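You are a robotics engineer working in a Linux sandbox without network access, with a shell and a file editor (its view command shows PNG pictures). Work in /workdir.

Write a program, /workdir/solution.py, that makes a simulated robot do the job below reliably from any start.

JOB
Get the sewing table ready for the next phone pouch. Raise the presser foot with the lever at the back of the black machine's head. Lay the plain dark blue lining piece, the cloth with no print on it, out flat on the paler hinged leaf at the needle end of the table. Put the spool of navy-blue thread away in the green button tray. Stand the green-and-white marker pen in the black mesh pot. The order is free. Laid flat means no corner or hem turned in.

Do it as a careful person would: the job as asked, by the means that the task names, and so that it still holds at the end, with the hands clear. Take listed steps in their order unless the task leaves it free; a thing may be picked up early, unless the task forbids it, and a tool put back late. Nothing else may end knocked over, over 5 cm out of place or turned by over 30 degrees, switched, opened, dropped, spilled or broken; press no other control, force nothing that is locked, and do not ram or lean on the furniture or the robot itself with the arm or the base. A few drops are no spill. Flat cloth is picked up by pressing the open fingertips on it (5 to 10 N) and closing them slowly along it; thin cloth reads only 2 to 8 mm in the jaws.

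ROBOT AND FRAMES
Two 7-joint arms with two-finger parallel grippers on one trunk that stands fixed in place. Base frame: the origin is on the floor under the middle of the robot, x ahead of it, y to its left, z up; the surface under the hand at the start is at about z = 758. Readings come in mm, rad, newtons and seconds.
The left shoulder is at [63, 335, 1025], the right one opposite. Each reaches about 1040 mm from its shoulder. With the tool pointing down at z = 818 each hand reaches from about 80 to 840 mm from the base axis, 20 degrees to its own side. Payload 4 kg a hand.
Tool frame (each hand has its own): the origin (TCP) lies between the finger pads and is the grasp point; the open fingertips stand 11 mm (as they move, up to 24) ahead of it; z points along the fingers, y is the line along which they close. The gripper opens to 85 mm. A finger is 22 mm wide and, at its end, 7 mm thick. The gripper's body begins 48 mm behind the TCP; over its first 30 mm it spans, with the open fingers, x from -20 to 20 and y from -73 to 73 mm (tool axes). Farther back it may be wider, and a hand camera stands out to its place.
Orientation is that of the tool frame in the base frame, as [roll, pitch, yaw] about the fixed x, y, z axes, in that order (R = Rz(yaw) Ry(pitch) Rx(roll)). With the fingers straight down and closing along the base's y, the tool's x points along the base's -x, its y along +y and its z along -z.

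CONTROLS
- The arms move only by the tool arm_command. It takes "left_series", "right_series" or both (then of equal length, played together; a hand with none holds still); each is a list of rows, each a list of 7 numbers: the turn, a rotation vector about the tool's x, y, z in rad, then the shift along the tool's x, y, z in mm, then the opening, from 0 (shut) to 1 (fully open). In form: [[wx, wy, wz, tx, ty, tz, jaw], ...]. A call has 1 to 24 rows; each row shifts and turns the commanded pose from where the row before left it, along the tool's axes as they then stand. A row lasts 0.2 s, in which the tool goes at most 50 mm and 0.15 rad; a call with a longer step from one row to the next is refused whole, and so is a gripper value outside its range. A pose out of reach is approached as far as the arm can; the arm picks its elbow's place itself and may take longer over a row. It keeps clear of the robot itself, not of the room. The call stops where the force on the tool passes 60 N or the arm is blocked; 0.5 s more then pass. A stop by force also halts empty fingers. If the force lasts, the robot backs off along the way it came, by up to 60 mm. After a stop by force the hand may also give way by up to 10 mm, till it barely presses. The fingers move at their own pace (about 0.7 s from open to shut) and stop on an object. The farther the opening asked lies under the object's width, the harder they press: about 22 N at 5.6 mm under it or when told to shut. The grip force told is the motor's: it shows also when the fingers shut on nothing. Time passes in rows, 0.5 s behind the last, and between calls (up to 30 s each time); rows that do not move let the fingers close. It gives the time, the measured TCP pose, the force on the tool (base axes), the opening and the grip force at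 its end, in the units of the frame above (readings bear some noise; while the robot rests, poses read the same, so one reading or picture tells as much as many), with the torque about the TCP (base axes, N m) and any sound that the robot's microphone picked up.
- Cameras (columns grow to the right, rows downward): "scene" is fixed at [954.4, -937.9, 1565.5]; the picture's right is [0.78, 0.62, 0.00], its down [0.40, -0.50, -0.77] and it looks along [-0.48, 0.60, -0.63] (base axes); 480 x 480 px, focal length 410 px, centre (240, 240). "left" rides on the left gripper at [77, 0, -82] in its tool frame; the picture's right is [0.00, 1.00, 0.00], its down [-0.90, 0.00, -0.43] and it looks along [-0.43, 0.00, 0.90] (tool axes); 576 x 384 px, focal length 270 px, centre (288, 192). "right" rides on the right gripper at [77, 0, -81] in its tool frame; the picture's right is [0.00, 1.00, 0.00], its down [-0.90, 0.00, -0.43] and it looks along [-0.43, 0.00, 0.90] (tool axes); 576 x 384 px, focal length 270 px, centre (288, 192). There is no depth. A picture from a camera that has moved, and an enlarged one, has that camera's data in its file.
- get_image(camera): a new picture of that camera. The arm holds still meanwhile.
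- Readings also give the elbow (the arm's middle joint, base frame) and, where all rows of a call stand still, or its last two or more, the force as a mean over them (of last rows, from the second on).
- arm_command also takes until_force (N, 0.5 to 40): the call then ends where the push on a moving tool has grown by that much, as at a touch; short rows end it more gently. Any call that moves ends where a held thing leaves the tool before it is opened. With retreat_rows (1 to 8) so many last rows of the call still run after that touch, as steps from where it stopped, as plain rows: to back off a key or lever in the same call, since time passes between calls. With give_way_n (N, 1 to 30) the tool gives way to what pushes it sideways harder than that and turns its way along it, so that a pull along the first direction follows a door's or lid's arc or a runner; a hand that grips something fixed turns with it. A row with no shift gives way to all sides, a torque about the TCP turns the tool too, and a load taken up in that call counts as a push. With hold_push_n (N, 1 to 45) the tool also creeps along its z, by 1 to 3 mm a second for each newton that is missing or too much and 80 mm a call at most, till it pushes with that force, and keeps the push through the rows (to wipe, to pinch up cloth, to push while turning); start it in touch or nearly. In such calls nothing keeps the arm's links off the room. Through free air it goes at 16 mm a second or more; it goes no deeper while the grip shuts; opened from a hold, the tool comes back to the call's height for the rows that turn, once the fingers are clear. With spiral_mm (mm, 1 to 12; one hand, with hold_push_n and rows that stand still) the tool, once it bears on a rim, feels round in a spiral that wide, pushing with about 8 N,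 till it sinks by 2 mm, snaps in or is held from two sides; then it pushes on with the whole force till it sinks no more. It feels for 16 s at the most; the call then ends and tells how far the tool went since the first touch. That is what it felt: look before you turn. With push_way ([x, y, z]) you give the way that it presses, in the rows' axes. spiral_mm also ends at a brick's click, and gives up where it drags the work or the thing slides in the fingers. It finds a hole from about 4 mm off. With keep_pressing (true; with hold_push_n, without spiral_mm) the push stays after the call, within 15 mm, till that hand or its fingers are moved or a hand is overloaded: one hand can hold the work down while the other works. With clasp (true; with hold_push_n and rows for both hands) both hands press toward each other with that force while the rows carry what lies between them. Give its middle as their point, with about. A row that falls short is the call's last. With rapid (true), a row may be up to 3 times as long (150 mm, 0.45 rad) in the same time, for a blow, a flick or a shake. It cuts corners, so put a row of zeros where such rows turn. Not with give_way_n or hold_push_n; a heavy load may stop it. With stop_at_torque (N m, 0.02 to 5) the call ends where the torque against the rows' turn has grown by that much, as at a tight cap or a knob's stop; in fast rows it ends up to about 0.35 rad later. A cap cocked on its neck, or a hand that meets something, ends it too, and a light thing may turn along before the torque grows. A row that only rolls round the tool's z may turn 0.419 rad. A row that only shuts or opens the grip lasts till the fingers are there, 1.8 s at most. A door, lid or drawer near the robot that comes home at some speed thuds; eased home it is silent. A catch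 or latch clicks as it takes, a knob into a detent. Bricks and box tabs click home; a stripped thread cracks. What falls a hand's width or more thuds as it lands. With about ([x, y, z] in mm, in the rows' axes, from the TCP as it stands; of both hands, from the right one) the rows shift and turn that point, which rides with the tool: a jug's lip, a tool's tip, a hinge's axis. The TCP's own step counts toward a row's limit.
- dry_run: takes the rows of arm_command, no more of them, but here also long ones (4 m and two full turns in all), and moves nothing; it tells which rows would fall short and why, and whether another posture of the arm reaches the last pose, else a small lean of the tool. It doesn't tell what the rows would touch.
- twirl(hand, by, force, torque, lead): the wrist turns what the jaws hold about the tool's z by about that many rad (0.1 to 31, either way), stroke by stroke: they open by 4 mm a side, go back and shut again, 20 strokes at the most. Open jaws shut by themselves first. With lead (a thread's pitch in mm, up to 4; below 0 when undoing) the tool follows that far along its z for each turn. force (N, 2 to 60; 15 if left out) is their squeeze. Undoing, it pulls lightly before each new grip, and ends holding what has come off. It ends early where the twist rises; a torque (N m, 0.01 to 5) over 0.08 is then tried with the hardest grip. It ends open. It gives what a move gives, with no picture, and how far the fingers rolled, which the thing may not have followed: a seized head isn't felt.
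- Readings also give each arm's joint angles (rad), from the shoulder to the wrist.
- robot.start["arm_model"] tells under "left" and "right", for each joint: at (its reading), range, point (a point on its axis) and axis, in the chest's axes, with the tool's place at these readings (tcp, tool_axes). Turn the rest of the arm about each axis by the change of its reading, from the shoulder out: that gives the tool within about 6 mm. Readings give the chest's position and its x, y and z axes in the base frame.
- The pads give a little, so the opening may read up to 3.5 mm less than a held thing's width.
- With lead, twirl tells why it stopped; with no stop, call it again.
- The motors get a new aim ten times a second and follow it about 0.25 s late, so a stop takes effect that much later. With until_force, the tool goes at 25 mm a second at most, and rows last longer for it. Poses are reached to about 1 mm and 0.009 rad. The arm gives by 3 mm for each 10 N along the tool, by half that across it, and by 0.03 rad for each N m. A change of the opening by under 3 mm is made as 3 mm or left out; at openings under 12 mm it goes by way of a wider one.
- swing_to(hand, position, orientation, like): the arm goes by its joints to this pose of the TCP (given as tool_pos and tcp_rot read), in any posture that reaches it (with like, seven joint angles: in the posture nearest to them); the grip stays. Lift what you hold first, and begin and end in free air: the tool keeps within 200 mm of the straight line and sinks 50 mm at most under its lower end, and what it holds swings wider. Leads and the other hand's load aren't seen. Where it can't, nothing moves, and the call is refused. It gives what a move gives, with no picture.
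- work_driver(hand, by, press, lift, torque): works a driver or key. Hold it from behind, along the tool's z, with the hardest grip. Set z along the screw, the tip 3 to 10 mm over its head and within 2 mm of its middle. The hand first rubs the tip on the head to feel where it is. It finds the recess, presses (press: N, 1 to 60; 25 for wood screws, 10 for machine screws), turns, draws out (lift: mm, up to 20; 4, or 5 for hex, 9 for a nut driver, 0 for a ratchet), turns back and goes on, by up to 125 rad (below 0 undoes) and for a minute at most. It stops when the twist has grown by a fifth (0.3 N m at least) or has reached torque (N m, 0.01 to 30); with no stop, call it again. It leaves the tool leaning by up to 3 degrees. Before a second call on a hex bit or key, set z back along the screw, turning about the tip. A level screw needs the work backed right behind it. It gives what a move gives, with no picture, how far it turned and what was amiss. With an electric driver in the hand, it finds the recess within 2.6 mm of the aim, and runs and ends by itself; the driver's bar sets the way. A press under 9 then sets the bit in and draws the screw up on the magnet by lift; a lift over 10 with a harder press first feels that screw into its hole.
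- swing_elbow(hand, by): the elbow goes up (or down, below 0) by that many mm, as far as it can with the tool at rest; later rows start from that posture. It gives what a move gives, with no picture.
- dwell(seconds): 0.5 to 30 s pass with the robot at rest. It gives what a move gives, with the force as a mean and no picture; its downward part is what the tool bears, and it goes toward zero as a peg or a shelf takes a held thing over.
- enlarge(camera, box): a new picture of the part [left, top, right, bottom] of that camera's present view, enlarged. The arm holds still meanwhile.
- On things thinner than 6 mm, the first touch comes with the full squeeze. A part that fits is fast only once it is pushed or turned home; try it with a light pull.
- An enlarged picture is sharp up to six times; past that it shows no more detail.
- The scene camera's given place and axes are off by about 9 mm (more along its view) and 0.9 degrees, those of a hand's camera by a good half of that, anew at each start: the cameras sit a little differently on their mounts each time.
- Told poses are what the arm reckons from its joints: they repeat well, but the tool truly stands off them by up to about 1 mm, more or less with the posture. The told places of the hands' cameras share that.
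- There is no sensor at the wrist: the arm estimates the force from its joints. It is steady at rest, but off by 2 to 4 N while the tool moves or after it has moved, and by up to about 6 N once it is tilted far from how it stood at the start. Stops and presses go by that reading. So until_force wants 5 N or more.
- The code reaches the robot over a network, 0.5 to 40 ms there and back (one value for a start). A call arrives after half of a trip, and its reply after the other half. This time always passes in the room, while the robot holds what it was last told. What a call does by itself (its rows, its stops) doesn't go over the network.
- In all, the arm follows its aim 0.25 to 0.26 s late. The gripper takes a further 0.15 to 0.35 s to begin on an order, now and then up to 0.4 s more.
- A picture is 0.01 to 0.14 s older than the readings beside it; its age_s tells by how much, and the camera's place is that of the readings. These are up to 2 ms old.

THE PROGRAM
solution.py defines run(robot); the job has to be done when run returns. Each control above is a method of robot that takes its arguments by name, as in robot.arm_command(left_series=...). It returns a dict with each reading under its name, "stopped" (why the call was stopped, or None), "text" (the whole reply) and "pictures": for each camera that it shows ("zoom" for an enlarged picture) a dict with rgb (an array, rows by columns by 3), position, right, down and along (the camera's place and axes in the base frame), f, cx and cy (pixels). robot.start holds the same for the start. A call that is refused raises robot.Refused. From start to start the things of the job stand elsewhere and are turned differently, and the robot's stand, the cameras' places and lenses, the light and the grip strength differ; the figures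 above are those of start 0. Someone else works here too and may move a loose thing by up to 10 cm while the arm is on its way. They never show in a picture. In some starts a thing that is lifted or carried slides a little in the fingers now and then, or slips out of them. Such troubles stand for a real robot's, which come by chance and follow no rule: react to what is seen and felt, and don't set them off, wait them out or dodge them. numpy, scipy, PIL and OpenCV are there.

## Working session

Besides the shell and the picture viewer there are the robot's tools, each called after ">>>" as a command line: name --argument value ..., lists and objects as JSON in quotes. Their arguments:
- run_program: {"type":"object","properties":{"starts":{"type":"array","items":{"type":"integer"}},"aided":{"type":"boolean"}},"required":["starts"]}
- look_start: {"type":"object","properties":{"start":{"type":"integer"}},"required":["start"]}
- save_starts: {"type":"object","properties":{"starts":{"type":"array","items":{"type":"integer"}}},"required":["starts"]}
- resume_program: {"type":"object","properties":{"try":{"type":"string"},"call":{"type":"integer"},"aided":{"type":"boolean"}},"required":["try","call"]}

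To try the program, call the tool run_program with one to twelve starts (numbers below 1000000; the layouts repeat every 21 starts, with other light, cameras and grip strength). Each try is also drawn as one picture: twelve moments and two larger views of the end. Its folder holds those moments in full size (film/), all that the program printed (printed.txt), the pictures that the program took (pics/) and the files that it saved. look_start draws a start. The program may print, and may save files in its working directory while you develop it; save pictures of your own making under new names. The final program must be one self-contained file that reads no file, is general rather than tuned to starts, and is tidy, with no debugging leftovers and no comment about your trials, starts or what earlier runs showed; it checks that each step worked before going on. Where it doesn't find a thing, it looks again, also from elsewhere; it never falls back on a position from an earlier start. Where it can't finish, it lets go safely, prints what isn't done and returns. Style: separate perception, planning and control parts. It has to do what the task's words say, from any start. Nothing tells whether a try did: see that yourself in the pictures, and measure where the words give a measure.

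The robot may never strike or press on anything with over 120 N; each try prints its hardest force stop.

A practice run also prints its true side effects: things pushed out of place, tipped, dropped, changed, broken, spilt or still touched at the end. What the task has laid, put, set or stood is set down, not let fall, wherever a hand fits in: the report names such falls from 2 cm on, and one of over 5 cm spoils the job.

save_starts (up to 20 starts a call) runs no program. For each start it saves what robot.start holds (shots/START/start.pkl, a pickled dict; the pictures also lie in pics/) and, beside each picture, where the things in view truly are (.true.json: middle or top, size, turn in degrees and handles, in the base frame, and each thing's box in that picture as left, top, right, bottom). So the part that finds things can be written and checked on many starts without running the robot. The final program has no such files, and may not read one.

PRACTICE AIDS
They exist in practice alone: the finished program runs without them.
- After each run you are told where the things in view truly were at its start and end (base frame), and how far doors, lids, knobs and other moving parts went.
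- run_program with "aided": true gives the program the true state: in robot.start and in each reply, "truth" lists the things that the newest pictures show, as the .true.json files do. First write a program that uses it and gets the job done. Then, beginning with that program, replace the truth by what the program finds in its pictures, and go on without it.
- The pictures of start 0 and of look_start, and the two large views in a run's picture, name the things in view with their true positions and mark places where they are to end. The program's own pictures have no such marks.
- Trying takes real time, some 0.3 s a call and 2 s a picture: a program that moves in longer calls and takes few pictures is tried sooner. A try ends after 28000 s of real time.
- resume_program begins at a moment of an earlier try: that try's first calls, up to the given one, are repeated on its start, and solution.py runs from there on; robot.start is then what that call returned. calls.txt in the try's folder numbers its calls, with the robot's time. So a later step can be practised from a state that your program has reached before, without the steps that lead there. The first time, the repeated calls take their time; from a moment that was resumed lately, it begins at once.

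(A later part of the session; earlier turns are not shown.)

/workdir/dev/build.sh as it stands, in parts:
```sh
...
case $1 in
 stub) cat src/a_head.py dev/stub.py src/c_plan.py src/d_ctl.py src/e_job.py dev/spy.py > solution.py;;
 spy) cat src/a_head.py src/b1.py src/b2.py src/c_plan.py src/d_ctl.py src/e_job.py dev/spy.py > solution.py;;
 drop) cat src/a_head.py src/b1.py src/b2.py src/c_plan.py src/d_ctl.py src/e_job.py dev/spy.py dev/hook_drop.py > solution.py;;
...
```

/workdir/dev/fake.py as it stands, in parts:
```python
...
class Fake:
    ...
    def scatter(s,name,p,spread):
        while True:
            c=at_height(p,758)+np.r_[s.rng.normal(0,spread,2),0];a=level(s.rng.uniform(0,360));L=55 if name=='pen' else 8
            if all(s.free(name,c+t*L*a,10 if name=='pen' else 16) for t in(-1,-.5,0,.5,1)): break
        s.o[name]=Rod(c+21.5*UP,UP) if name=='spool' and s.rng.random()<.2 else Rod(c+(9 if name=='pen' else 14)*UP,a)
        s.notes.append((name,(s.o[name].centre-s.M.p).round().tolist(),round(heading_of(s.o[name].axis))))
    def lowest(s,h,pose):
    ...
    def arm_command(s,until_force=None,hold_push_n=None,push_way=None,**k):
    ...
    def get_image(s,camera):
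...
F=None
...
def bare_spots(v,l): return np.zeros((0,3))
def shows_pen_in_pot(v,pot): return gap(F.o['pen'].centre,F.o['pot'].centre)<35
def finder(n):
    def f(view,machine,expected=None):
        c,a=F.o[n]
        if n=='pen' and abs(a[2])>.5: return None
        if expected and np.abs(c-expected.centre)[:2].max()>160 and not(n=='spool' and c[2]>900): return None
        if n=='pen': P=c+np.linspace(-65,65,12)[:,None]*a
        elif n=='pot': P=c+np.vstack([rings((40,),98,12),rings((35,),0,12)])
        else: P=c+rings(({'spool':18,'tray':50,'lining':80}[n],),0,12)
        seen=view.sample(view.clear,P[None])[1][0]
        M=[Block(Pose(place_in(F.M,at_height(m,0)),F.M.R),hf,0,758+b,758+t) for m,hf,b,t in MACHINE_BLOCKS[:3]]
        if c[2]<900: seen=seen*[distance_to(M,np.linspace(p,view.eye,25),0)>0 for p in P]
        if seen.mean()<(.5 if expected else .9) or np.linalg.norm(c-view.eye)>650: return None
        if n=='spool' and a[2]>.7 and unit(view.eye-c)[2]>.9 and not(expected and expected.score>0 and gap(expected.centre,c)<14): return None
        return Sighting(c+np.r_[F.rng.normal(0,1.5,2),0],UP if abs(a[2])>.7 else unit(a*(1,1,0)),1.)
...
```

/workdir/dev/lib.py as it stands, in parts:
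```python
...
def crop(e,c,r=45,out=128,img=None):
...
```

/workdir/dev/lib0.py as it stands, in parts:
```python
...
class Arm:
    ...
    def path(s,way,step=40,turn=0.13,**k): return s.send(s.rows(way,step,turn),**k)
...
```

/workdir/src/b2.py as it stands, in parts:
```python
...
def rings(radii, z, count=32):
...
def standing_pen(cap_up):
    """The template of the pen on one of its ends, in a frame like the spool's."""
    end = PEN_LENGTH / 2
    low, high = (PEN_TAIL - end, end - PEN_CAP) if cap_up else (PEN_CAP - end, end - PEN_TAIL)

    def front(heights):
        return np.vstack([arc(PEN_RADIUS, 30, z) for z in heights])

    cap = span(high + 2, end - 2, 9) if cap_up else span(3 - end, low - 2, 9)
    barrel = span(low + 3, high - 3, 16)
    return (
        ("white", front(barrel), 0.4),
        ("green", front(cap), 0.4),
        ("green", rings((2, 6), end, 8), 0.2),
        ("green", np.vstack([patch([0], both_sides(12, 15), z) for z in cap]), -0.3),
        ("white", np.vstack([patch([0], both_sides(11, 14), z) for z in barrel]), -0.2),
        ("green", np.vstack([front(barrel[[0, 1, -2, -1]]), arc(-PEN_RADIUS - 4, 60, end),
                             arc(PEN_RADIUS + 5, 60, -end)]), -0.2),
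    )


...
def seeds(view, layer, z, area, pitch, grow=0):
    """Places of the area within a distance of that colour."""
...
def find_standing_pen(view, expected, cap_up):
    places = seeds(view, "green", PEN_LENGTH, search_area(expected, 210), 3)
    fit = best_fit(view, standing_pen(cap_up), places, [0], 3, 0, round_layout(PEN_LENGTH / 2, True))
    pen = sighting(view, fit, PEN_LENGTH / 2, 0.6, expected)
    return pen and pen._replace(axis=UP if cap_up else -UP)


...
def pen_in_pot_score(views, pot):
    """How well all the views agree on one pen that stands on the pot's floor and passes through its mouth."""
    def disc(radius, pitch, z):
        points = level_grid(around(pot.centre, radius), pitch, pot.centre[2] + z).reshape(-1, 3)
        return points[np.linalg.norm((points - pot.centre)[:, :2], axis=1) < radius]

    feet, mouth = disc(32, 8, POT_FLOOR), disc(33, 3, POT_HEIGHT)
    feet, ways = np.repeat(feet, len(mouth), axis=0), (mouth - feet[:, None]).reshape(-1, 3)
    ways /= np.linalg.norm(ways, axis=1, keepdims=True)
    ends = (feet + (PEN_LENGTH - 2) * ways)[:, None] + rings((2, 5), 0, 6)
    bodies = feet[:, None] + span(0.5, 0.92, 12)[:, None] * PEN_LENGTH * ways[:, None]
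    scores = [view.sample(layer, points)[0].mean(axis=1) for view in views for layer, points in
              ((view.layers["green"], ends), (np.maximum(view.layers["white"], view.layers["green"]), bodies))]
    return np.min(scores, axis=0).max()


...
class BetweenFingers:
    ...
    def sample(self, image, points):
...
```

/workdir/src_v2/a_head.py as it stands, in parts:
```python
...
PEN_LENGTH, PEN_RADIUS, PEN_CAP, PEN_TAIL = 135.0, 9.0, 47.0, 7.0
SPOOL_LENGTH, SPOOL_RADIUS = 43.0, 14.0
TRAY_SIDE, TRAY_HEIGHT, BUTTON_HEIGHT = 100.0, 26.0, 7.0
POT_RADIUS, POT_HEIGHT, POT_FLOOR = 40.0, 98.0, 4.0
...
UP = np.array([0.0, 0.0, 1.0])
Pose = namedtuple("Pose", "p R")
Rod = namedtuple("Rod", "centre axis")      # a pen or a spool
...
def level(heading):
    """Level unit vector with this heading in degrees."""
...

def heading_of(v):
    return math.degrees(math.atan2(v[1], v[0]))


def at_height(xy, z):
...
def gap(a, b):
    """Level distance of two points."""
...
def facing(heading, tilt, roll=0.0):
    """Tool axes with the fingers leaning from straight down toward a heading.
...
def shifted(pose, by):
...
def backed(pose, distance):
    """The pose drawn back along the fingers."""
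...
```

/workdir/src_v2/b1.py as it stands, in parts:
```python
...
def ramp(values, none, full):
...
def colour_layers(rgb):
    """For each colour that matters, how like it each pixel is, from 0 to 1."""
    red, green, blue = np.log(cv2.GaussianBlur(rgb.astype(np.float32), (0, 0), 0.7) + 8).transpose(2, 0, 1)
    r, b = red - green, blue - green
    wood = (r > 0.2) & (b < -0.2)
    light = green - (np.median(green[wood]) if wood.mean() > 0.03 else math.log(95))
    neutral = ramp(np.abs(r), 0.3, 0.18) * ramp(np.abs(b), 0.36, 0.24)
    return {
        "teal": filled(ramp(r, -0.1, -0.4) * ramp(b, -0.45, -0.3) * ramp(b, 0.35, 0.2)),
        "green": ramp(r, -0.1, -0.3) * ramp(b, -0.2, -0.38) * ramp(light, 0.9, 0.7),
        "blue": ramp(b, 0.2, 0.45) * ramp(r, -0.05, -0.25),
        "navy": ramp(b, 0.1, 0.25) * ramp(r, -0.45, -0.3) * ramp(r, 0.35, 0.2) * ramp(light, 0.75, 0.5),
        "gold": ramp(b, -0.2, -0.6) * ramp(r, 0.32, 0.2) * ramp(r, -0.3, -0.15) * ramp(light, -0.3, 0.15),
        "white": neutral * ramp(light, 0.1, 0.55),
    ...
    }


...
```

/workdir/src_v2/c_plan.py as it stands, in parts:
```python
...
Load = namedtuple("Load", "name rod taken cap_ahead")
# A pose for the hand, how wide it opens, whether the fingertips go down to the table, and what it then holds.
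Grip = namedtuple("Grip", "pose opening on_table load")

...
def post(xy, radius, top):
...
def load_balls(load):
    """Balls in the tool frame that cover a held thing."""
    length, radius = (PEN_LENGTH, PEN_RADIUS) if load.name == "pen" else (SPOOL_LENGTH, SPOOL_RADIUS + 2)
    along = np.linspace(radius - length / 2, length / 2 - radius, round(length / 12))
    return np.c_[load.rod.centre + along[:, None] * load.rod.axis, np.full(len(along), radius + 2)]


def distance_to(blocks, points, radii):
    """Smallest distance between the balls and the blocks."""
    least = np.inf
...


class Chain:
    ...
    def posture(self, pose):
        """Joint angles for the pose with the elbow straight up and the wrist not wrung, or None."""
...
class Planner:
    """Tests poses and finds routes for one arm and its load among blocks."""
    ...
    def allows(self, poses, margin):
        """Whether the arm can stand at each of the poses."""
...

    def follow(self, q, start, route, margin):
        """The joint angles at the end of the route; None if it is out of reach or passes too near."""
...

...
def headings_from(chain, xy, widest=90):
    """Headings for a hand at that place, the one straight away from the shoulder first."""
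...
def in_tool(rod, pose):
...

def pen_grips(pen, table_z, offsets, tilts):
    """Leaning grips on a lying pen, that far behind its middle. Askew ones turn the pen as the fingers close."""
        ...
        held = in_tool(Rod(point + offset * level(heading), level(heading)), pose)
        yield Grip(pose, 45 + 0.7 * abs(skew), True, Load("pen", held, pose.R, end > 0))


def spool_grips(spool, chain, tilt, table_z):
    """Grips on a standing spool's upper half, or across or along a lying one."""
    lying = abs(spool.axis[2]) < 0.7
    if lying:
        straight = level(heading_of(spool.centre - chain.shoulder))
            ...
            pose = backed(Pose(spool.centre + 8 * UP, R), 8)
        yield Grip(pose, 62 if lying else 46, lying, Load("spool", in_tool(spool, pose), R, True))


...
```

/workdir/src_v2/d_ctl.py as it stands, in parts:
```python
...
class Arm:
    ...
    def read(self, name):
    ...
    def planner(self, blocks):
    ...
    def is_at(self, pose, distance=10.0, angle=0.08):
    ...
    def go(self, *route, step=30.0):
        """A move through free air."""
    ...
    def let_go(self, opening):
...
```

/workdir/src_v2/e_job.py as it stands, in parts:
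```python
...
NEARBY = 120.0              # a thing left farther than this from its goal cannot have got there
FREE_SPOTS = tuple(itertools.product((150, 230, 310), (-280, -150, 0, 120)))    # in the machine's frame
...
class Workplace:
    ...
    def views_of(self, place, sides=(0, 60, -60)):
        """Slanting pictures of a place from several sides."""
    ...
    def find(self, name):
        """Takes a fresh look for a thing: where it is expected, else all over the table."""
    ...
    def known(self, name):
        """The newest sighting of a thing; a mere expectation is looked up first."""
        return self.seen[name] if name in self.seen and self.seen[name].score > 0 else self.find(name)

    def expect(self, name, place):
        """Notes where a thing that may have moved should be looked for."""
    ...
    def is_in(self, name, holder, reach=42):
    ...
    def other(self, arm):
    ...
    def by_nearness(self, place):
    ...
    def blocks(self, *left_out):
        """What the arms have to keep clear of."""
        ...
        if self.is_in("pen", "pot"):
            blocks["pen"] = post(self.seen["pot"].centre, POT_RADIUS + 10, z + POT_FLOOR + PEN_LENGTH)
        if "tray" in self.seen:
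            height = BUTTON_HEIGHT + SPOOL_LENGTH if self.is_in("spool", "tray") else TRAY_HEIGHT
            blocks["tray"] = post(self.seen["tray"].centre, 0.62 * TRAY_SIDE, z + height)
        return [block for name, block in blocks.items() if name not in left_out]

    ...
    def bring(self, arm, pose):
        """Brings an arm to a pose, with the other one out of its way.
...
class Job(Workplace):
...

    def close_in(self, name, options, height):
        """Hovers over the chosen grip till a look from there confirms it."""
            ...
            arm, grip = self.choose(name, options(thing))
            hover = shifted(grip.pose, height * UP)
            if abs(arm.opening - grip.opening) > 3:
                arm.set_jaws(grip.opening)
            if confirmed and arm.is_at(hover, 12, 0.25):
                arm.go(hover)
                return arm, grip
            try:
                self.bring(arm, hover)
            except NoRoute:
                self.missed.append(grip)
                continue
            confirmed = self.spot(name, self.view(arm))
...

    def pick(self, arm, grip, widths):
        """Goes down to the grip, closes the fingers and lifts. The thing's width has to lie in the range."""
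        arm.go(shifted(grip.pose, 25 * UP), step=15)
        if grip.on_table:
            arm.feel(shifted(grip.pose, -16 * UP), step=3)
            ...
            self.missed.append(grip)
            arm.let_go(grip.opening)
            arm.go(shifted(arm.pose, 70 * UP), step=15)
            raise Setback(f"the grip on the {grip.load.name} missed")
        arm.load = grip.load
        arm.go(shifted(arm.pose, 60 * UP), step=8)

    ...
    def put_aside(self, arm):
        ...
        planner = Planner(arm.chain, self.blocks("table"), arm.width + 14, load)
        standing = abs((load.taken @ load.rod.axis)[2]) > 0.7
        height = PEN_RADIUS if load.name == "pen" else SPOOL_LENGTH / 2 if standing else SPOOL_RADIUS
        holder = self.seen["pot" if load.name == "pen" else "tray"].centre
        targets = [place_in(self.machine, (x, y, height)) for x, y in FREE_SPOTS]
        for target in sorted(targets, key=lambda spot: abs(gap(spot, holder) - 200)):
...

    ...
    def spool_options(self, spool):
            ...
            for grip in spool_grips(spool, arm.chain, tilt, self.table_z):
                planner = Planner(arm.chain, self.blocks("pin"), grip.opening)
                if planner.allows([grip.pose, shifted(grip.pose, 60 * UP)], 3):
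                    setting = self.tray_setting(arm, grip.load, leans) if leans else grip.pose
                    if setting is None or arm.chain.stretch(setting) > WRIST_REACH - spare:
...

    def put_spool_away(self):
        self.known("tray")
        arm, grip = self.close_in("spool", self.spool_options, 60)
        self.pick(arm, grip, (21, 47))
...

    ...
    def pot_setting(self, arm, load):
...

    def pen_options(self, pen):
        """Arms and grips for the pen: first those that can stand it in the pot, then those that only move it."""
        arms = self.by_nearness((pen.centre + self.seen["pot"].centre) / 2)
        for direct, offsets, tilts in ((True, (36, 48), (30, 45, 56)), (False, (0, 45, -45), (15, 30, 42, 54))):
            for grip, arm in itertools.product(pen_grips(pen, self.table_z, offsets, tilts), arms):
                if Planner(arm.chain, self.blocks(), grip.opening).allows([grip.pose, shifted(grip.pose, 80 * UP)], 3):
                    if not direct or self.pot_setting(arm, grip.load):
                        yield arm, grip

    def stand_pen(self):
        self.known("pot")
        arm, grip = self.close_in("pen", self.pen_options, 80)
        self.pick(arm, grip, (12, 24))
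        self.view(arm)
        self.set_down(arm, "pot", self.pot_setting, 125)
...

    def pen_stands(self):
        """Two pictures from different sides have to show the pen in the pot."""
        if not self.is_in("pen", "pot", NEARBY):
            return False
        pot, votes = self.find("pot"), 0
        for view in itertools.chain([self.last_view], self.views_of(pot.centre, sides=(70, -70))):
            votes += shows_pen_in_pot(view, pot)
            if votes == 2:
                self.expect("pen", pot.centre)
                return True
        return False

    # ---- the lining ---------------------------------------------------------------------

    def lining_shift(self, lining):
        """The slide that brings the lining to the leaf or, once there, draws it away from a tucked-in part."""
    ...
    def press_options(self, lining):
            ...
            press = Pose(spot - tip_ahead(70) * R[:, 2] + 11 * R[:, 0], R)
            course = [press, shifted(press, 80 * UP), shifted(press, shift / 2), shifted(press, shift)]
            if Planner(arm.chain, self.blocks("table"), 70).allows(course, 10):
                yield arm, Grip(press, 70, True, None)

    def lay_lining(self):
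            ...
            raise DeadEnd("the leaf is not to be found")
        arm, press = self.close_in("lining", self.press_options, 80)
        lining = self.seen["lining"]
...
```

```bash
cd /workdir && python3 - <<'E'
def sub(f,a,b):
    s=open(f).read();assert s.count(a)==1,(f,a,s.count(a));open(f,'w').write(s.replace(a,b))
f='src/c_plan.py'
sub(f,'''# A pose for the hand, how wide it opens, whether the fingertips go down to the table, and what it then holds.
Grip = namedtuple("Grip", "pose opening on_table load")''','''# A pose for the hand, the pose for a last look before it, how wide the hand opens, whether the
# fingertips go down to the table, and what they then hold.
Grip = namedtuple("Grip", "pose hover opening on_table load")''')
sub(f,'def pen_grips(pen, table_z, offsets, tilts):','def lying_pen_grips(pen, table_z, offsets, tilts):')
sub(f,'''        yield Grip(pose, 45 + 0.7 * abs(skew), True, Load("pen", held, pose.R, end > 0))
''','''        yield Grip(pose, shifted(pose, 80 * UP), 45 + 0.7 * abs(skew), True, Load("pen", held, pose.R, end > 0))


def standing_pen_grips(pen, chain):
    """Grips from the side, near the top of a standing pen."""
    for tilt, heading in itertools.product((60, 50, 68), headings_from(chain, pen.centre)):
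        pose = backed(Pose(pen.centre + 42 * UP, facing(heading, tilt)), 10)
        load = Load("pen", in_tool(Rod(pen.centre, -UP), pose), pose.R, pen.axis[2] < 0)
        yield Grip(pose, shifted(pose, 65 * UP - 80 * level(heading)), 50, False, load)
''')
sub(f,'''    lying = abs(spool.axis[2]) < 0.7
''','''    lying = not is_upright(spool.axis)
''')
sub(f,'''        yield Grip(pose, 62 if lying else 46, lying, Load("spool", in_tool(spool, pose), R, True))''',
'''        load = Load("spool", in_tool(spool, pose), R, True)
        yield Grip(pose, shifted(pose, 60 * UP), 62 if lying else 46, lying, load)''')
sub(f,'''def distance_to(blocks''','''def resting_height(load):
    """How high the load's middle lies over a surface on which it rests the way it was taken."""
    length, radius = SIZES[load.name]
    return length / 2 if is_upright(load.taken @ load.rod.axis) else radius


def distance_to(blocks''')
sub(f,'''    length, radius = (PEN_LENGTH, PEN_RADIUS) if load.name == "pen" else (SPOOL_LENGTH, SPOOL_RADIUS + 2)
    along = np.linspace(radius - length / 2, length / 2 - radius, round(length / 12))
    return np.c_[load.rod.centre + along[:, None] * load.rod.axis, np.full(len(along), radius + 2)]''',
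'''    length, radius = SIZES[load.name]
    along = np.linspace(radius - length / 2, length / 2 - radius, round(length / 12))
    return np.c_[load.rod.centre + along[:, None] * load.rod.axis, np.full(len(along), 1.28 * radius)]''')
sub(f,'''    def follow(self, q, start''','''    def allows_grip(self, grip):
        return self.allows([grip.pose, grip.hover, shifted(grip.pose, 60 * UP)], 3)

    def follow(self, q, start''')
f='src/a_head.py'
sub(f,'''TRAY_SIDE,''','''SIZES = {"pen": (PEN_LENGTH, PEN_RADIUS), "spool": (SPOOL_LENGTH, SPOOL_RADIUS)}
TRAY_SIDE,''')
sub(f,'''def heading_of(v):''','''def is_upright(axis):
    return abs(axis[2]) > 0.7


def heading_of(v):''')
f='src/e_job.py'
sub(f,'''            blocks["pen"] = post(self.seen["pot"].centre, POT_RADIUS + 10, z + POT_FLOOR + PEN_LENGTH)
''','''            blocks["pen"] = post(self.seen["pot"].centre, POT_RADIUS + 10, z + POT_FLOOR + PEN_LENGTH)
        elif self.is_sighted("pen") and is_upright(self.seen["pen"].axis):
            blocks["pen"] = post(self.seen["pen"].centre, PEN_RADIUS, z + PEN_LENGTH)
''')
sub(f,'''        return self.seen[name] if name in self.seen and self.seen[name].score > 0 else self.find(name)
''','''        return self.seen[name] if self.is_sighted(name) else self.find(name)

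    def is_sighted(self, name):
        return name in self.seen and self.seen[name].score > 0
''')
sub(f,'def close_in(self, name, options, height):','def close_in(self, name, options):')
sub(f,'''            hover = shifted(grip.pose, height * UP)
''','')
sub(f,'''            if confirmed and arm.is_at(hover, 12, 0.25):
                arm.go(hover)''','''            if confirmed and arm.is_at(grip.hover, 12, 0.25):
                arm.go(grip.hover)''')
sub(f,'self.bring(arm, hover)','self.bring(arm, grip.hover)')
sub(f,'self.close_in("spool", self.spool_options, 60)','self.close_in("spool", self.spool_options)')
sub(f,'self.close_in("pen", self.pen_options, 80)','self.close_in("pen", self.pen_options)')
sub(f,'self.close_in("lining", self.press_options, 80)','self.close_in("lining", self.press_options)')
sub(f,'''        standing = abs((load.taken @ load.rod.axis)[2]) > 0.7
        height = PEN_RADIUS if load.name == "pen" else SPOOL_LENGTH / 2 if standing else SPOOL_RADIUS
''','')
sub(f,'(x, y, height)) for x, y in FREE_SPOTS]','(x, y, resting_height(load))) for x, y in FREE_SPOTS]')
sub(f,'''        standing = abs((load.taken @ load.rod.axis)[2]) > 0.7
        height = BUTTON_HEIGHT + (SPOOL_LENGTH / 2 if standing else SPOOL_RADIUS)
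        target = at_height(self.seen["tray"].centre, self.table_z + height)
''','''        target = at_height(self.seen["tray"].centre, self.table_z + BUTTON_HEIGHT + resting_height(load))
''')
sub(f,'''                planner = Planner(arm.chain, self.blocks("pin"), grip.opening)
                if planner.allows([grip.pose, shifted(grip.pose, 60 * UP)], 3):
''','''                if Planner(arm.chain, self.blocks("pin"), grip.opening).allows_grip(grip):
''')
s=open(f).read()
a=s.index('    def pen_options');b=s.index('    def stand_pen')
s=s[:a]+'''    def pen_options(self, pen):
        """Arms and grips for the pen: first those that can stand it in the pot, then those that only move it."""
        arms = self.by_nearness((pen.centre + self.seen["pot"].centre) / 2)
        for direct, offsets, tilts in ((True, (36, 48), (30, 45, 56)), (False, (0, 45, -45), (15, 30, 42, 54))):
            if is_upright(pen.axis):
                pairs = ((grip, arm) for arm in arms for grip in standing_pen_grips(pen, arm.chain))
            else:
                pairs = itertools.product(lying_pen_grips(pen, self.table_z, offsets, tilts), arms)
            for grip, arm in pairs:
                if Planner(arm.chain, self.blocks("pen"), grip.opening).allows_grip(grip):
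                    if not direct or self.pot_setting(arm, grip.load):
                        yield arm, grip

'''+s[b:]
a=s.index('    def pen_stands');b=s.index('    # ---- the lining')
s=s[:a]+'''    def pen_stands(self):
        """Two pictures from different sides have to agree that the pen is in the pot."""
        if not self.is_in("pen", "pot", NEARBY):
            return False
        pot = self.find("pot")
        views = [self.last_view]
        for view in self.views_of(pot.centre, sides=(70, -70, 30, -30)):
            others = [other for other in views if gap(other.eye, view.eye) > 120]
            if any(pen_in_pot_score([view, other], pot) > 0.7 for other in others):
                self.expect("pen", pot.centre)
                return True
            views.append(view)
        return False

'''+s[b:]
open(f,'w').write(s)
sub(f,'''            course = [press, shifted(press, 80 * UP), shifted(press, shift / 2), shifted(press, shift)]
''','''            hover = shifted(press, 80 * UP)
            course = [press, hover, shifted(press, shift / 2), shifted(press, shift)]
''')
sub(f,'Grip(press, 70, True, None)','Grip(press, hover, 70, True, None)')
# the stand-in: standing pens
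f='dev/fake.py'
sub(f,"def shows_pen_in_pot(v,pot): return gap(F.o['pen'].centre,F.o['pot'].centre)<35","def pen_in_pot_score(v,pot): return float(gap(F.o['pen'].centre,F.o['pot'].centre)<35)")
sub(f,"        if n=='pen' and abs(a[2])>.5: return None\n","        if n=='pen' and gap(c,F.o['pot'].centre)<35: return None\n")
sub(f,"        s.notes.append((name,(s.o[name]","        if name=='pen' and s.rng.random()<.3: s.o[name]=Rod(c+67.5*UP,-UP)\n        s.notes.append((name,(s.o[name]")
E
cat > /tmp/t5.py <<'E'
import sys;sys.path.insert(0,'/workdir/dev')
from lib import *
ims=[]
for d,ns in(('runs/017_start35',(101,103)),('runs/016_start30',(133,135))):
    R,mc=load(d)
    for e in R:
        if e['n'] in ns:
            v=e['view']();c=np.array(e['truth']['marker pen']['centre'],float)
            ims.append(np.vstack([crop(e,c,100,240)]+[np.dstack([crop(e,c,100,240,(v.layers[l]*255).astype(np.uint8))]*3) for l in('green','white')]))
cv2.imwrite('dev/m.png',np.hstack(ims)[...,::-1])
E
export OMP_NUM_THREADS=1; python3 /tmp/t5.py; timeout 400 python3 dev/fake.py 0 0 0 21 | cut -c1-300; dev/build.sh spy
```

```text
ok 21 of 21
```

View /workdir/dev/m.png

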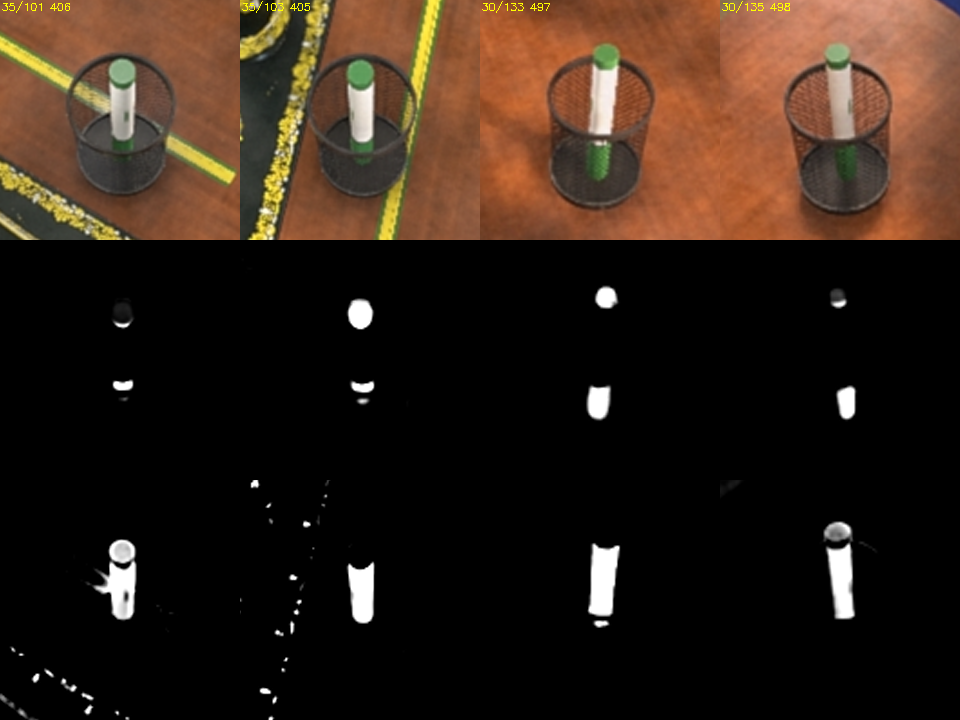

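```bash
cd /workdir && python3 - <<'E'
def sub(f,a,b):
    s=open(f).read();assert s.count(a)==1,(f,a,s.count(a));open(f,'w').write(s.replace(a,b))
sub('src/b1.py','''        "blue": ramp''','''        "greenish": ramp(r, -0.06, -0.18) * ramp(b, -0.08, -0.18),
        "blue": ramp''')
f='src/b2.py'
sub(f,'("green", rings((2, 6), end, 8), 0.2)','("greenish", rings((2, 6), end, 8), 0.2)')
sub(f,'seeds(view, "green", PEN_LENGTH,','seeds(view, "greenish", PEN_LENGTH,')
sub(f,'''    scores = [view.sample(layer, points)[0].mean(axis=1) for view in views for layer, points in
              ((view.layers["green"], ends), (np.maximum(view.layers["white"], view.layers["green"]), bodies))]
''','''    scores = []
    for view in views:
        scores.append(view.sample(view.layers["greenish"], ends)[0].mean(axis=1))
        scores.append(view.sample(np.maximum(view.layers["white"], view.layers["greenish"]), bodies)[0].mean(axis=1))
''')
E
export OMP_NUM_THREADS=1; timeout 570 python3 dev/evp.py runs/017_start36 runs/017_start3[45] runs/016_start30 runs/012_start1* runs/013_start2[4-7] | cut -c1-1500 | tail -22; dev/build.sh spy; (python3 dev/fake.py 0.03 0 300 60 > /tmp/f1.txt 2>&1 &)
```

```text
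34/109 standing [None, (0.61, 3), (0.88, 7)]
34/113 standing [(0.75, 33), (0.91, 4), None]
34/117 standing [None, (0.61, 2), (0.87, 6)]
34/121 standing [(0.74, 34), (0.91, 3), None]
34/125 standing [None, (0.61, 3), (0.89, 6)]
34/130 standing [(0.57, 25), (0.89, 4), None]
34/132 standing [(0.78, 46), (0.94, 2), None]
34/134 standing [None, (0.9, 2), None]
34/136 standing [(0.74, 34), (0.9, 3), None]
35/0 lying [(0.91, 1), (0.81, 27), (0.78, 96)]
35/0 lying [(0.95, 2), None, (0.73, 14)]
30/9 lying [(0.92, 2), None, (0.94, 8)]
13/9 lying [(0.92, 1), None, (0.94, 7)]
17/9 lying [(0.97, 1), None, (0.85, 23)]
18/9 lying [(0.97, 1), None, (0.66, 17)]
19/9 lying [(0.95, 0), None, (0.95, 6)]
24/9 lying [(0.98, 0), None, (0.85, 23)]
25/9 lying [(0.86, 1), None, (0.88, 7)]
26/9 lying [(0.94, 1), None, (0.95, 8)]
27/9 lying [(0.97, 1), None, (0.83, 22)]
Counter({('lying', 'lying', '-'): 115, ('lying', '-', '-'): 42, ('inpot', 'lying', 'stand'): 42, ('standing', 'lying', 'stand'): 28, ('standing', 'p'): 22, ('standing', '-', 'stand'): 20, ('lying', 'lying', 'stand'): 13, ('lying', 'p'): 13, ('inpot', '-', 'stand'): 2})
[('36/80', '36/82', 'standing', 0.0), ('36/80', '36/84', 'standing', 0.06), ('36/82', '36/84', 'standing', 0.0), ('34/130', '34/132', 'standing', 0.0), ('34/130', '34/134', 'standing', 0.0), ('34/132', '34/134', 'standing', 0.0), ('35/101', '35/103', 'inpot', 1.0), ('35/101', '35/105', 'inpot', 0.99), ('35/103', '35/105', 'inpot', 1.0), ('30/131', '30/133', 'inpot', 0.99), ('30/131', '30/135', 'inpot', 0.93), ('30/133', '30/135', 'inpot', 0.92), ('13/80', '13/83', 'inpot', 1.0), ('13/80', '13/108', 'inpot', 1.0), ('13/83', '13/108', 'inpot', 1.0), ('17/79', '17/82', 'inpot', 1.0), ('17/79', '17/101', 'inpot', 1.0), ('17/82', '17/101', 'inpot', 1.0), ('18/82', '18/85',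 'inpot', 1.0), ('18/82', '18/110', 'inpot', 1.0), ('18/85', '18/110', 'inpot', 1.0), ('19/80', '19/83', 'inpot', 1.0), ('19/80', '19/108', 'inpot', 1.0), ('19/83', '19/108', 'inpot', 1.0), ('25/75', '25/78', 'lying', 0.0), ('25/75', '25/81', 'lying', 0.0), ('25/78', '25/81', 'lying', 0.0), ('26/144', '26/147', 'lying', 0.0), ('26/144', '26/150', 'lying', 0.0), ('26/147', '26/150', 'lying', 0.0), ('27/96', '27/99', 'lying', 0.0), ('27/96', '27/102', 'lying', 0.0), ('27/99', '27/102', 'lying', 0.0)]
```

>>> run_program --starts '[34,36]' --aided true

```text
start 34: the program ran to its end; ended at 308 s after 139 calls; force stops 0; side effects: none; picture: runs/018_start34/film.png
truly, at the start (base frame, mm): presser foot lever middle [449.0, -97.0, 839.0], turned to -0.0 degrees (shut 0.0, open 80.0); quilted lining piece middle [838.0, -478.0, 759.0], its own corners [[934.0, -559.0, 758.0], [942.0, -411.0, 758.0], [744.0, -400.0, 759.0], [737.0, -548.0, 759.0]], 100% lying open; table leaf top top [530.0, -500.0, 758.0], turned 90.0 degrees; navy thread spool middle [500.0, 118.0, 968.0], turned 90.0 degrees; button tray middle [877.0, 64.0, 771.0], turned -83.0 degrees; marker pen middle [480.0, -270.0, 767.0], turned 90.0 degrees; pen pot middle [823.0, -265.0, 807.0], turned -130.0 degrees; foot pressure screw middle [483.0, -96.0, 956.0], turned to 0.0 degrees (shut -180.0, open 180.0); bobbin winder lever middle [468.0, 162.0, 954.0], turned to 0.0 degrees (shut 0.0, open 50.0); winder spindle middle [512.0, 158.0, 950.0], turned to 0.0 degrees (shut 0.0, open 360.0); thread tension dial middle [481.0, -122.0, 861.0], turned to 0.0 degrees (shut -120.0, open 120.0); hand wheel middle [500.0, 219.0, 903.0], turned to -0.0 degrees (shut 0.0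, open 360.0); hand crank middle [500.0, 298.0, 956.0], turned to -0.0 degrees (shut 0.0, open 360.0); presser foot middle [484.0, -100.0, 816.0], slid to -0.0 (shut 0.0, open 10.0); slide plate middle [500.0, -144.0, 759.0], slid to 0.0 (shut 0.0, open 52.0)
truly, at the end (base frame, mm): presser foot lever middle [430.0, -97.0, 882.0], turned to 80.0 degrees (shut 0.0, open 80.0); quilted lining piece middle [532.0, -504.0, 759.0], its own corners [[625.0, -588.0, 758.0], [638.0, -440.0, 758.0], [441.0, -422.0, 759.0], [428.0, -570.0, 759.0]], 100% lying open; table leaf top top [530.0, -500.0, 758.0], turned 90.0 degrees; navy thread spool middle [875.0, 63.0, 787.0], turned 94.0 degrees; button tray middle [877.0, 64.0, 771.0], turned -83.0 degrees; marker pen middle [821.0, -266.0, 830.0], turned -65.0 degrees; pen pot middle [823.0, -265.0, 807.0], turned -130.0 degrees; hand crank middle [500.0, 298.0, 956.0], turned to -0.0 degrees (shut 0.0, open 360.0); hand wheel middle [500.0, 219.0, 903.0], turned to -0.0 degrees (shut 0.0, open 360.0); bobbin winder lever middle [468.0, 162.0, 954.0], turned to 0.0 degrees (shut 0.0, open 50.0); pink thread spool middle [395.0, 530.0, 779.0], turned 90.0 degrees; white thread spool middle [422.0, 594.0, 779.0], turned 90.0 degrees; black thread spool middle [379.0, 624.0, 779.0], turned 90.0 degrees; yellow thread spool middle [406.0, 692.0, 779.0], turned 90.0 degrees; pencil middle [545.0, 600.0, 762.0], turned 93.0 degrees
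truly, parts that move: presser foot lever turns from 0 (shut) to 80 (open) degrees: -0 at the start, -0 to 80 on the way, 80 at the end; foot pressure screw turns from -180 (shut) to 180 (open) degrees: 0 at the start, 0 to 0 on the way, 0 at the end; bobbin winder lever turns from 0 (shut) to 50 (open) degrees: 0 at the start, 0 to 0 on the way, 0 at the end; winder spindle turns from 0 (shut) to 360 (open) degrees: 0 at the start, 0 to 0 on the way, 0 at the end; thread tension dial turns from -120 (shut) to 120 (open) degrees: 0 at the start, 0 to 0 on the way, 0 at the end; hand wheel turns from 0 (shut) to 360 (open) degrees: -0 at the start, -0 to -0 on the way, -0 at the end; hand crank turns from 0 (shut) to 360 (open) degrees: -0 at the start, -0 to -0 on the way, -0 at the end; presser foot slides from 0 (shut) to 10 (open) mm: -0 at the start, -0 to 8.3 on the way, 8.3 at the end
Setback: the pen slipped out of the fingers.
The table is ready.

start 36: the program ran to its end; ended at 232 s after 110 calls; force stops 0; side effects: none; picture: runs/018_start36/film.png
truly, at the start (base frame, mm): presser foot lever middle [449.0, -197.0, 839.0], turned to -0.0 degrees (shut 0.0, open 80.0); quilted lining piece middle [838.0, -578.0, 759.0], its own corners [[934.0, -659.0, 758.0], [942.0, -511.0, 758.0], [744.0, -500.0, 759.0], [737.0, -648.0, 759.0]], 100% lying open; table leaf top top [530.0, -600.0, 758.0], turned 90.0 degrees; navy thread spool middle [500.0, 18.0, 968.0], turned 90.0 degrees; button tray middle [783.0, -95.0, 771.0], turned -16.0 degrees; marker pen middle [480.0, -370.0, 767.0], turned 90.0 degrees; pen pot middle [944.0, -279.0, 807.0], turned -22.0 degrees; bobbin winder lever middle [469.0, 62.0, 954.0], turned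 to 0.0 degrees (shut 0.0, open 50.0); winder spindle middle [512.0, 58.0, 950.0], turned to 0.0 degrees (shut 0.0, open 360.0); foot pressure screw middle [483.0, -196.0, 956.0], turned to 0.0 degrees (shut -180.0, open 180.0); thread take-up lever middle [500.0, -213.0, 920.0], slid to -0.0 (shut -35.0, open 12.0); hand wheel middle [500.0, 119.0, 903.0], turned to -0.0 degrees (shut 0.0, open 360.0); hand crank middle [500.0, 198.0, 956.0], turned to -0.0 degrees (shut 0.0, open 360.0); needle bar middle [496.0, -199.0, 865.0], slid to 7.7 (shut -3.0, open 29.0); thread tension dial middle [481.0, -222.0, 861.0], turned to 0.0 degrees (shut -120.0, open 120.0); presser foot middle [484.0, -200.0, 816.0], slid to -0.0 (shut 0.0, open 10.0)
truly, at the end (base frame, mm): presser foot lever middle [430.0, -197.0, 882.0], turned to 80.0 degrees (shut 0.0, open 80.0); quilted lining piece middle [533.0, -601.0, 759.0], its own corners [[628.0, -683.0, 758.0], [638.0, -534.0, 758.0], [440.0, -521.0, 759.0], [430.0, -669.0, 759.0]], 100% lying open; table leaf top top [530.0, -600.0, 758.0], turned 90.0 degrees; navy thread spool middle [785.0, -95.0, 787.0], turned 70.0 degrees; button tray middle [783.0, -95.0, 771.0], turned -16.0 degrees; marker pen middle [943.0, -280.0, 830.0], turned 12.0 degrees; pen pot middle [944.0, -279.0, 807.0], turned -22.0 degrees; hand crank middle [500.0, 198.0, 956.0], turned to -0.0 degrees (shut 0.0, open 360.0); pink thread spool middle [395.0, 430.0, 779.0], turned 90.0 degrees; white thread spool middle [422.0, 494.0, 779.0], turned 90.0 degrees; black thread spool middle [379.0, 524.0, 779.0], turned 90.0 degrees; yellow thread spool middle [406.0, 592.0, 779.0], turned 90.0 degrees; pencil middle [545.0, 500.0, 762.0], turned 93.0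 degrees; white marking chalk middle [472.0, 599.0, 761.0], turned 115.0 degrees; hand wheel middle [500.0, 119.0, 903.0], turned to -0.0 degrees (shut 0.0, open 360.0); table leaf middle [529.0, -551.0, 749.0], turned to -0.0 degrees (shut 0.0, open 119.0)
truly, parts that move: presser foot lever turns from 0 (shut) to 80 (open) degrees: -0 at the start, -0 to 80 on the way, 80 at the end; bobbin winder lever turns from 0 (shut) to 50 (open) degrees: 0 at the start, 0 to 0 on the way, 0 at the end; winder spindle turns from 0 (shut) to 360 (open) degrees: 0 at the start, 0 to 0 on the way, 0 at the end; foot pressure screw turns from -180 (shut) to 180 (open) degrees: 0 at the start, 0 to 0 on the way, 0 at the end; thread take-up lever slides from -35 (shut) to 12 (open) mm: -0 at the start, -0 to -0 on the way, -0 at the end; hand wheel turns from 0 (shut) to 360 (open) degrees: -0 at the start, -0 to -0 on the way, -0 at the end; hand crank turns from 0 (shut) to 360 (open) degrees: -0 at the start, -0 to -0 on the way, -0 at the end; needle bar slides from -3 (shut) to 29 (open) mm: 7.7 at the start, 7.7 to 7.7 on the way, 7.7 at the end
The table is ready.
```

```bash
cd /workdir && python3 dev/brief.py runs/018_start34 66 110 | cut -c1-170; cat /tmp/f1.txt | cut -c1-330
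```

```text
66 stand_pen/close_in/bring/swing r t166 [476, -316, 1090] F [-2, 0, 3] w 45.2
68 stand_pen/close_in/go r t168 [476, -315, 866] F [-1, 0, 2] w 45.2
69 stand_pen/close_in/PIC
70 stand_pen/close_in/go r t169 [477, -319, 866] F [-3, 0, 2] w 45.2
71 stand_pen/pick/go r t170 [477, -317, 810] F [-1, -1, 2] w 45.2
72 stand_pen/pick/feel r t173 [477, -318, 782] F [-1, 0, 1] w 45.2 STOP the force on the tool  
73 stand_pen/pick/go r t174 [477, -317, 785] F [0, 1, 0] w 45.2
74 stand_pen/pick/set_jaws r t182 [477, -318, 785] F [0, 1, 0] w 16.8
75 stand_pen/pick/go r t184 [476, -317, 846] F [-2, 0, 0] w 16.8   |pen ((479, -269, 828), 0, 89.0)
76 stand_pen/PIC
78 stand_pen/set_down/go r t185 [512, -297, 873] F [-1, 1, 0] w 0.0 STOP the held thing left th |pen ((506, -257, 766), 54, 96.0)
79 clear/let_go/set_jaws r t187 [512, -297, 873] F [-1, 0, 0] w 40.7
83 stand_pen/close_in/known/find/views_of/station/swing r t196 [438, -269, 1091] F [0, -2, -1] w 40.7
84 stand_pen/close_in/known/find/views_of/PIC
85 stand_pen/close_in/set_jaws r t197 [438, -269, 1090] F [-1, -2, 0] w 44.8
86 stand_pen/close_in/bring/swing r t201 [510, -303, 1090] F [-2, 0, 2] w 44.8
88 stand_pen/close_in/go r t203 [509, -304, 866] F [0, 0, 1] w 44.8
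89 stand_pen/close_in/PIC
90 stand_pen/close_in/go r t204 [511, -304, 865] F [0, 1, 2] w 44.4
91 stand_pen/pick/go r t205 [512, -304, 811] F [-1, 0, 2] w 44.8
92 stand_pen/pick/feel r t208 [512, -304, 782] F [-1, -2, 2] w 44.8 STOP the force on the tool  
93 stand_pen/pick/go r t209 [511, -304, 786] F [-1, -1, 2] w 44.8
94 stand_pen/pick/set_jaws r t217 [511, -304, 786] F [-1, -1, 2] w 16.8   |pen ((508, -256, 766), 55, 97.0)
95 stand_pen/pick/go r t219 [512, -305, 846] F [-1, 0, 0] w 16.8   |pen ((508, -257, 826), 55, 97.0)
96 stand_pen/PIC
98 stand_pen/set_down/go r t223 [677, -207, 1002] F [0, -2, -2] w 16.8   |pen ((699, -204, 953), 92, -9.0)
99 stand_pen/set_down/PIC
101 stand_pen/set_down/go r t225 [802, -267, 999] F [-2, -1, -2] w 16.8   |pen ((822, -266, 950), 90, -156.0)
102 stand_pen/set_down/feel r t230 [803, -267, 912] F [0, -1, -1] w 16.8   |pen ((823, -265, 863), 90, -134.0)
103 stand_pen/set_down/feel r t232 [803, -268, 878] F [-1, -4, 1] w 16.8 STOP the force on the tool  |pen ((823, -266, 830), 90, -138.0)
104 stand_pen/set_down/PIC
105 stand_pen/let_go/set_jaws r t235 [803, -268, 878] F [-1, -4, 1] w 34.9
106 stand_pen/go r t237 [736, -273, 922] F [1, 0, -2] w 34.9   |pen ((821, -266, 830), 90, -65.0)
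108 pen_stands/find/views_of/station/rise/travel/go r t239 [736, -272, 1089] F [-1, -2, 0] w 34.9
109 pen_stands/find/views_of/station/swing r t243 [495, -293, 1090] F [1, -3, -1] w 34.9
110 pen_stands/find/views_of/PIC
(6, 300, False, 135, 26, [('spool', [14.0, 181.0, 22.0], 0), ('pen', [29.0, -300.0, 9.0], 140), ('pen', [275.0, -250.0, 68.0], -180)], {'Giving up: no grip on the spool is in reach.': 2, 'Not done: put the spool in the tray.': 1})
(10, 304, False, 154, 43, [('spool', [140.0, -162.0, 14.0], 143), ('spool', [-75.0, 139.0, 22.0], 0), ('pen', [89.0, -251.0, 68.0], -180)], {'Giving up: no grip on the spool is in reach.': 2, 'Not done: put the spool in the tray.': 1})
(11, 305, False, 112, 29, [('spool', [-73.0, 203.0, 14.0], 138), ('pen', [196.0, -127.0, 9.0], -156)], {'Giving up: no grip on the spool is in reach.': 2, 'Not done: put the spool in the tray.': 1})
(12, 306, False, 175, 5, [('pen', [-6.0, -361.0, 68.0], -180)], {'Setback: the right arm fell short of its aim.': 11, 'Not done: stand the pen in the pot.': 1})
(14, 308, False, 229, 15, [('spool', [-11.0, -23.0, 14.0], -85), ('pen', [-6.0, -305.0, 9.0], 21), ('pen', [-8.0, -298.0, 9.0], -160), ('pen', [102.0, -277.0, 68.0], -180)], {'Giving up: no grip on the spool is in reach.': 1, 'Giving up: the spool is not to be found.': 1, 'Not done: put the spool in the tray.': 1})
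(20, 314, False, 175, 38, [('spool', [-40.0, 13.0, 22.0], 0), ('pen', [13.0, -318.0, 68.0], -180), ('pen', [224.0, -264.0, 68.0], -180), ('pen', [148.0, -262.0, 9.0], 125)], {'Giving up: no grip on the spool is in reach.': 2, 'Not done: put the spool in the tray.': 1})
```

```bash
cd /workdir && OMP_NUM_THREADS=1 python3 dev/fk1.py 12 306 0.03 0 2>&1 | cut -c1-250 | head -4
cat > dev/hook_resume.py <<'E'

# dev only: begin in the middle of an earlier try
_run2=run
def run(robot):
    import pickle
    base=pickle.load(open('/workdir/shots/34/start.pkl','rb')) if 'arm_model' not in robot.start else {}
    class R:
        def __getattr__(s,n): return getattr(robot,n)
    r=R();z=[[0,0,0,0,0,0,1.0]]
    rep=robot.arm_command(left_series=z,right_series=z)
    r.start={**base,**robot.start,**rep}
    r.start['pictures']={h:robot.get_image(camera=h)['pictures'][h] for h in('left','right')}
    _run2(r)
E
cat >> dev/build.sh <<'E'
if [ "$1" = resume ]; then cat src/a_head.py src/b1.py src/b2.py src/c_plan.py src/d_ctl.py src/e_job.py dev/spy.py dev/hook_resume.py > solution.py; fi
E
sed -n 80,100p runs/017_start34/calls.txt | cut -c1-120;  sed -n 80,100p runs/017_start36/calls.txt | cut -c1-120; tail -n +7 /tmp/f1.txt | cut -c1-330
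```

```text
RAISE 61 ('the pen slipped out of the fingers',) stand_pen/pick/go/move/command/__init__ {}
RAISE 73 ('the right arm fell short of its aim',) stand_pen/pick/feel/move {'right': ([480.0, -404.0, 887.0], [0.6, 0.7, 0.1, 2.3, 1.6, 1.0, -3.0])}
RAISE 81 ('the right arm fell short of its aim',) stand_pen/pick/feel/move {'right': ([478.0, -403.0, 890.0], [0.6, 0.7, 0.1, 2.3, 1.6, 1.0, -3.0])}
RAISE 89 ('the right arm fell short of its aim',) stand_pen/pick/feel/move {'right': ([478.0, -404.0, 887.0], [0.6, 0.7, 0.1, 2.3, 1.6, 1.0, -3.0])}
80 182.7 s get_image
81 183.7 s arm_command
82 187.5 s swing_to
83 187.6 s dry_run
84 189.5 s arm_command
85 189.5 s get_image
86 189.6 s dry_run
87 191.5 s arm_command
88 194.9 s swing_to
89 195.0 s get_image
90 198.4 s swing_to
91 198.4 s dry_run
92 200.3 s arm_command
93 200.4 s get_image
94 200.4 s dry_run
95 202.3 s arm_command
96 205.7 s swing_to
97 205.7 s get_image
98 209.2 s swing_to
99 209.2 s dry_run
100 211.2 s arm_command
80 172.2 s get_image
81 177.9 s swing_to
82 177.9 s get_image
83 188.4 s swing_to
84 188.4 s get_image
85 189.8 s arm_command
86 196.8 s swing_to
87 196.8 s dry_run
88 198.9 s arm_command
89 198.9 s get_image
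90 199.8 s arm_command
91 201.3 s arm_command
92 203.7 s arm_command
93 203.7 s get_image
94 208.7 s arm_command
95 212.7 s arm_command
96 214.6 s arm_command
97 214.7 s dry_run
98 216.6 s arm_command
99 219.8 s swing_to
100 219.8 s get_image
```

```bash
cd /workdir && python3 - <<'E'
def sub(f,a,b):
    s=open(f).read();assert s.count(a)==1,(f,a,s.count(a));open(f,'w').write(s.replace(a,b))
f='src/e_job.py'
sub(f,'''        arm.go(shifted(grip.pose, 25 * UP), step=15)
        if grip.on_table:''','''        self.missed.append(grip)        # till it proves to hold
        arm.go(shifted(grip.pose, 25 * UP), step=15)
        if grip.on_table:''')
sub(f,'''            self.missed.append(grip)
            arm.let_go(grip.opening)''','''            arm.let_go(grip.opening)''')
sub(f,'''        arm.load = grip.load
        arm.go''','''        self.missed.pop()
        arm.load = grip.load
        arm.go''')
sub('src/c_plan.py','''        return self.allows([grip.pose, grip.hover, shifted(grip.pose, 60 * UP)], 3)
''','''        """Whether the hand can come from the grip's hover, and lift from the grip."""
        if not self.allows([grip.pose, grip.hover], 3):
            return False
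        course = [grip.pose, shifted(grip.pose, 60 * UP)]
        return self.follow(self.chain.posture(grip.hover), grip.hover, course, 1) is not None
''')
E
dev/build.sh resume; OMP_NUM_THREADS=1 python3 dev/fk1.py 12 306 0.03 0 2>&1 | cut -c1-250 | head -4
```

```text
RAISE 61 ('the pen slipped out of the fingers',) stand_pen/pick/go/move/command/__init__ {}
(12, 306, True, 112, 1, [('pen', [-6.0, -361.0, 68.0], -180)], {})
{'spool': ([729.0, -242.0, 788.0], [-0.0, -0.0, 1.0]), 'pen': ([851.0, -348.0, 831.0], [-0.0, 0.0, -1.0]), 'lining': ([527.0, -599.0, 759.0], [1.0, -0.1, 0.0]), 'tray': ([725.0, -241.0, 758.0], [0.0, 0.0, 1.0]), 'pot': ([850.0, -347.0, 758.0], [0.0, 
```

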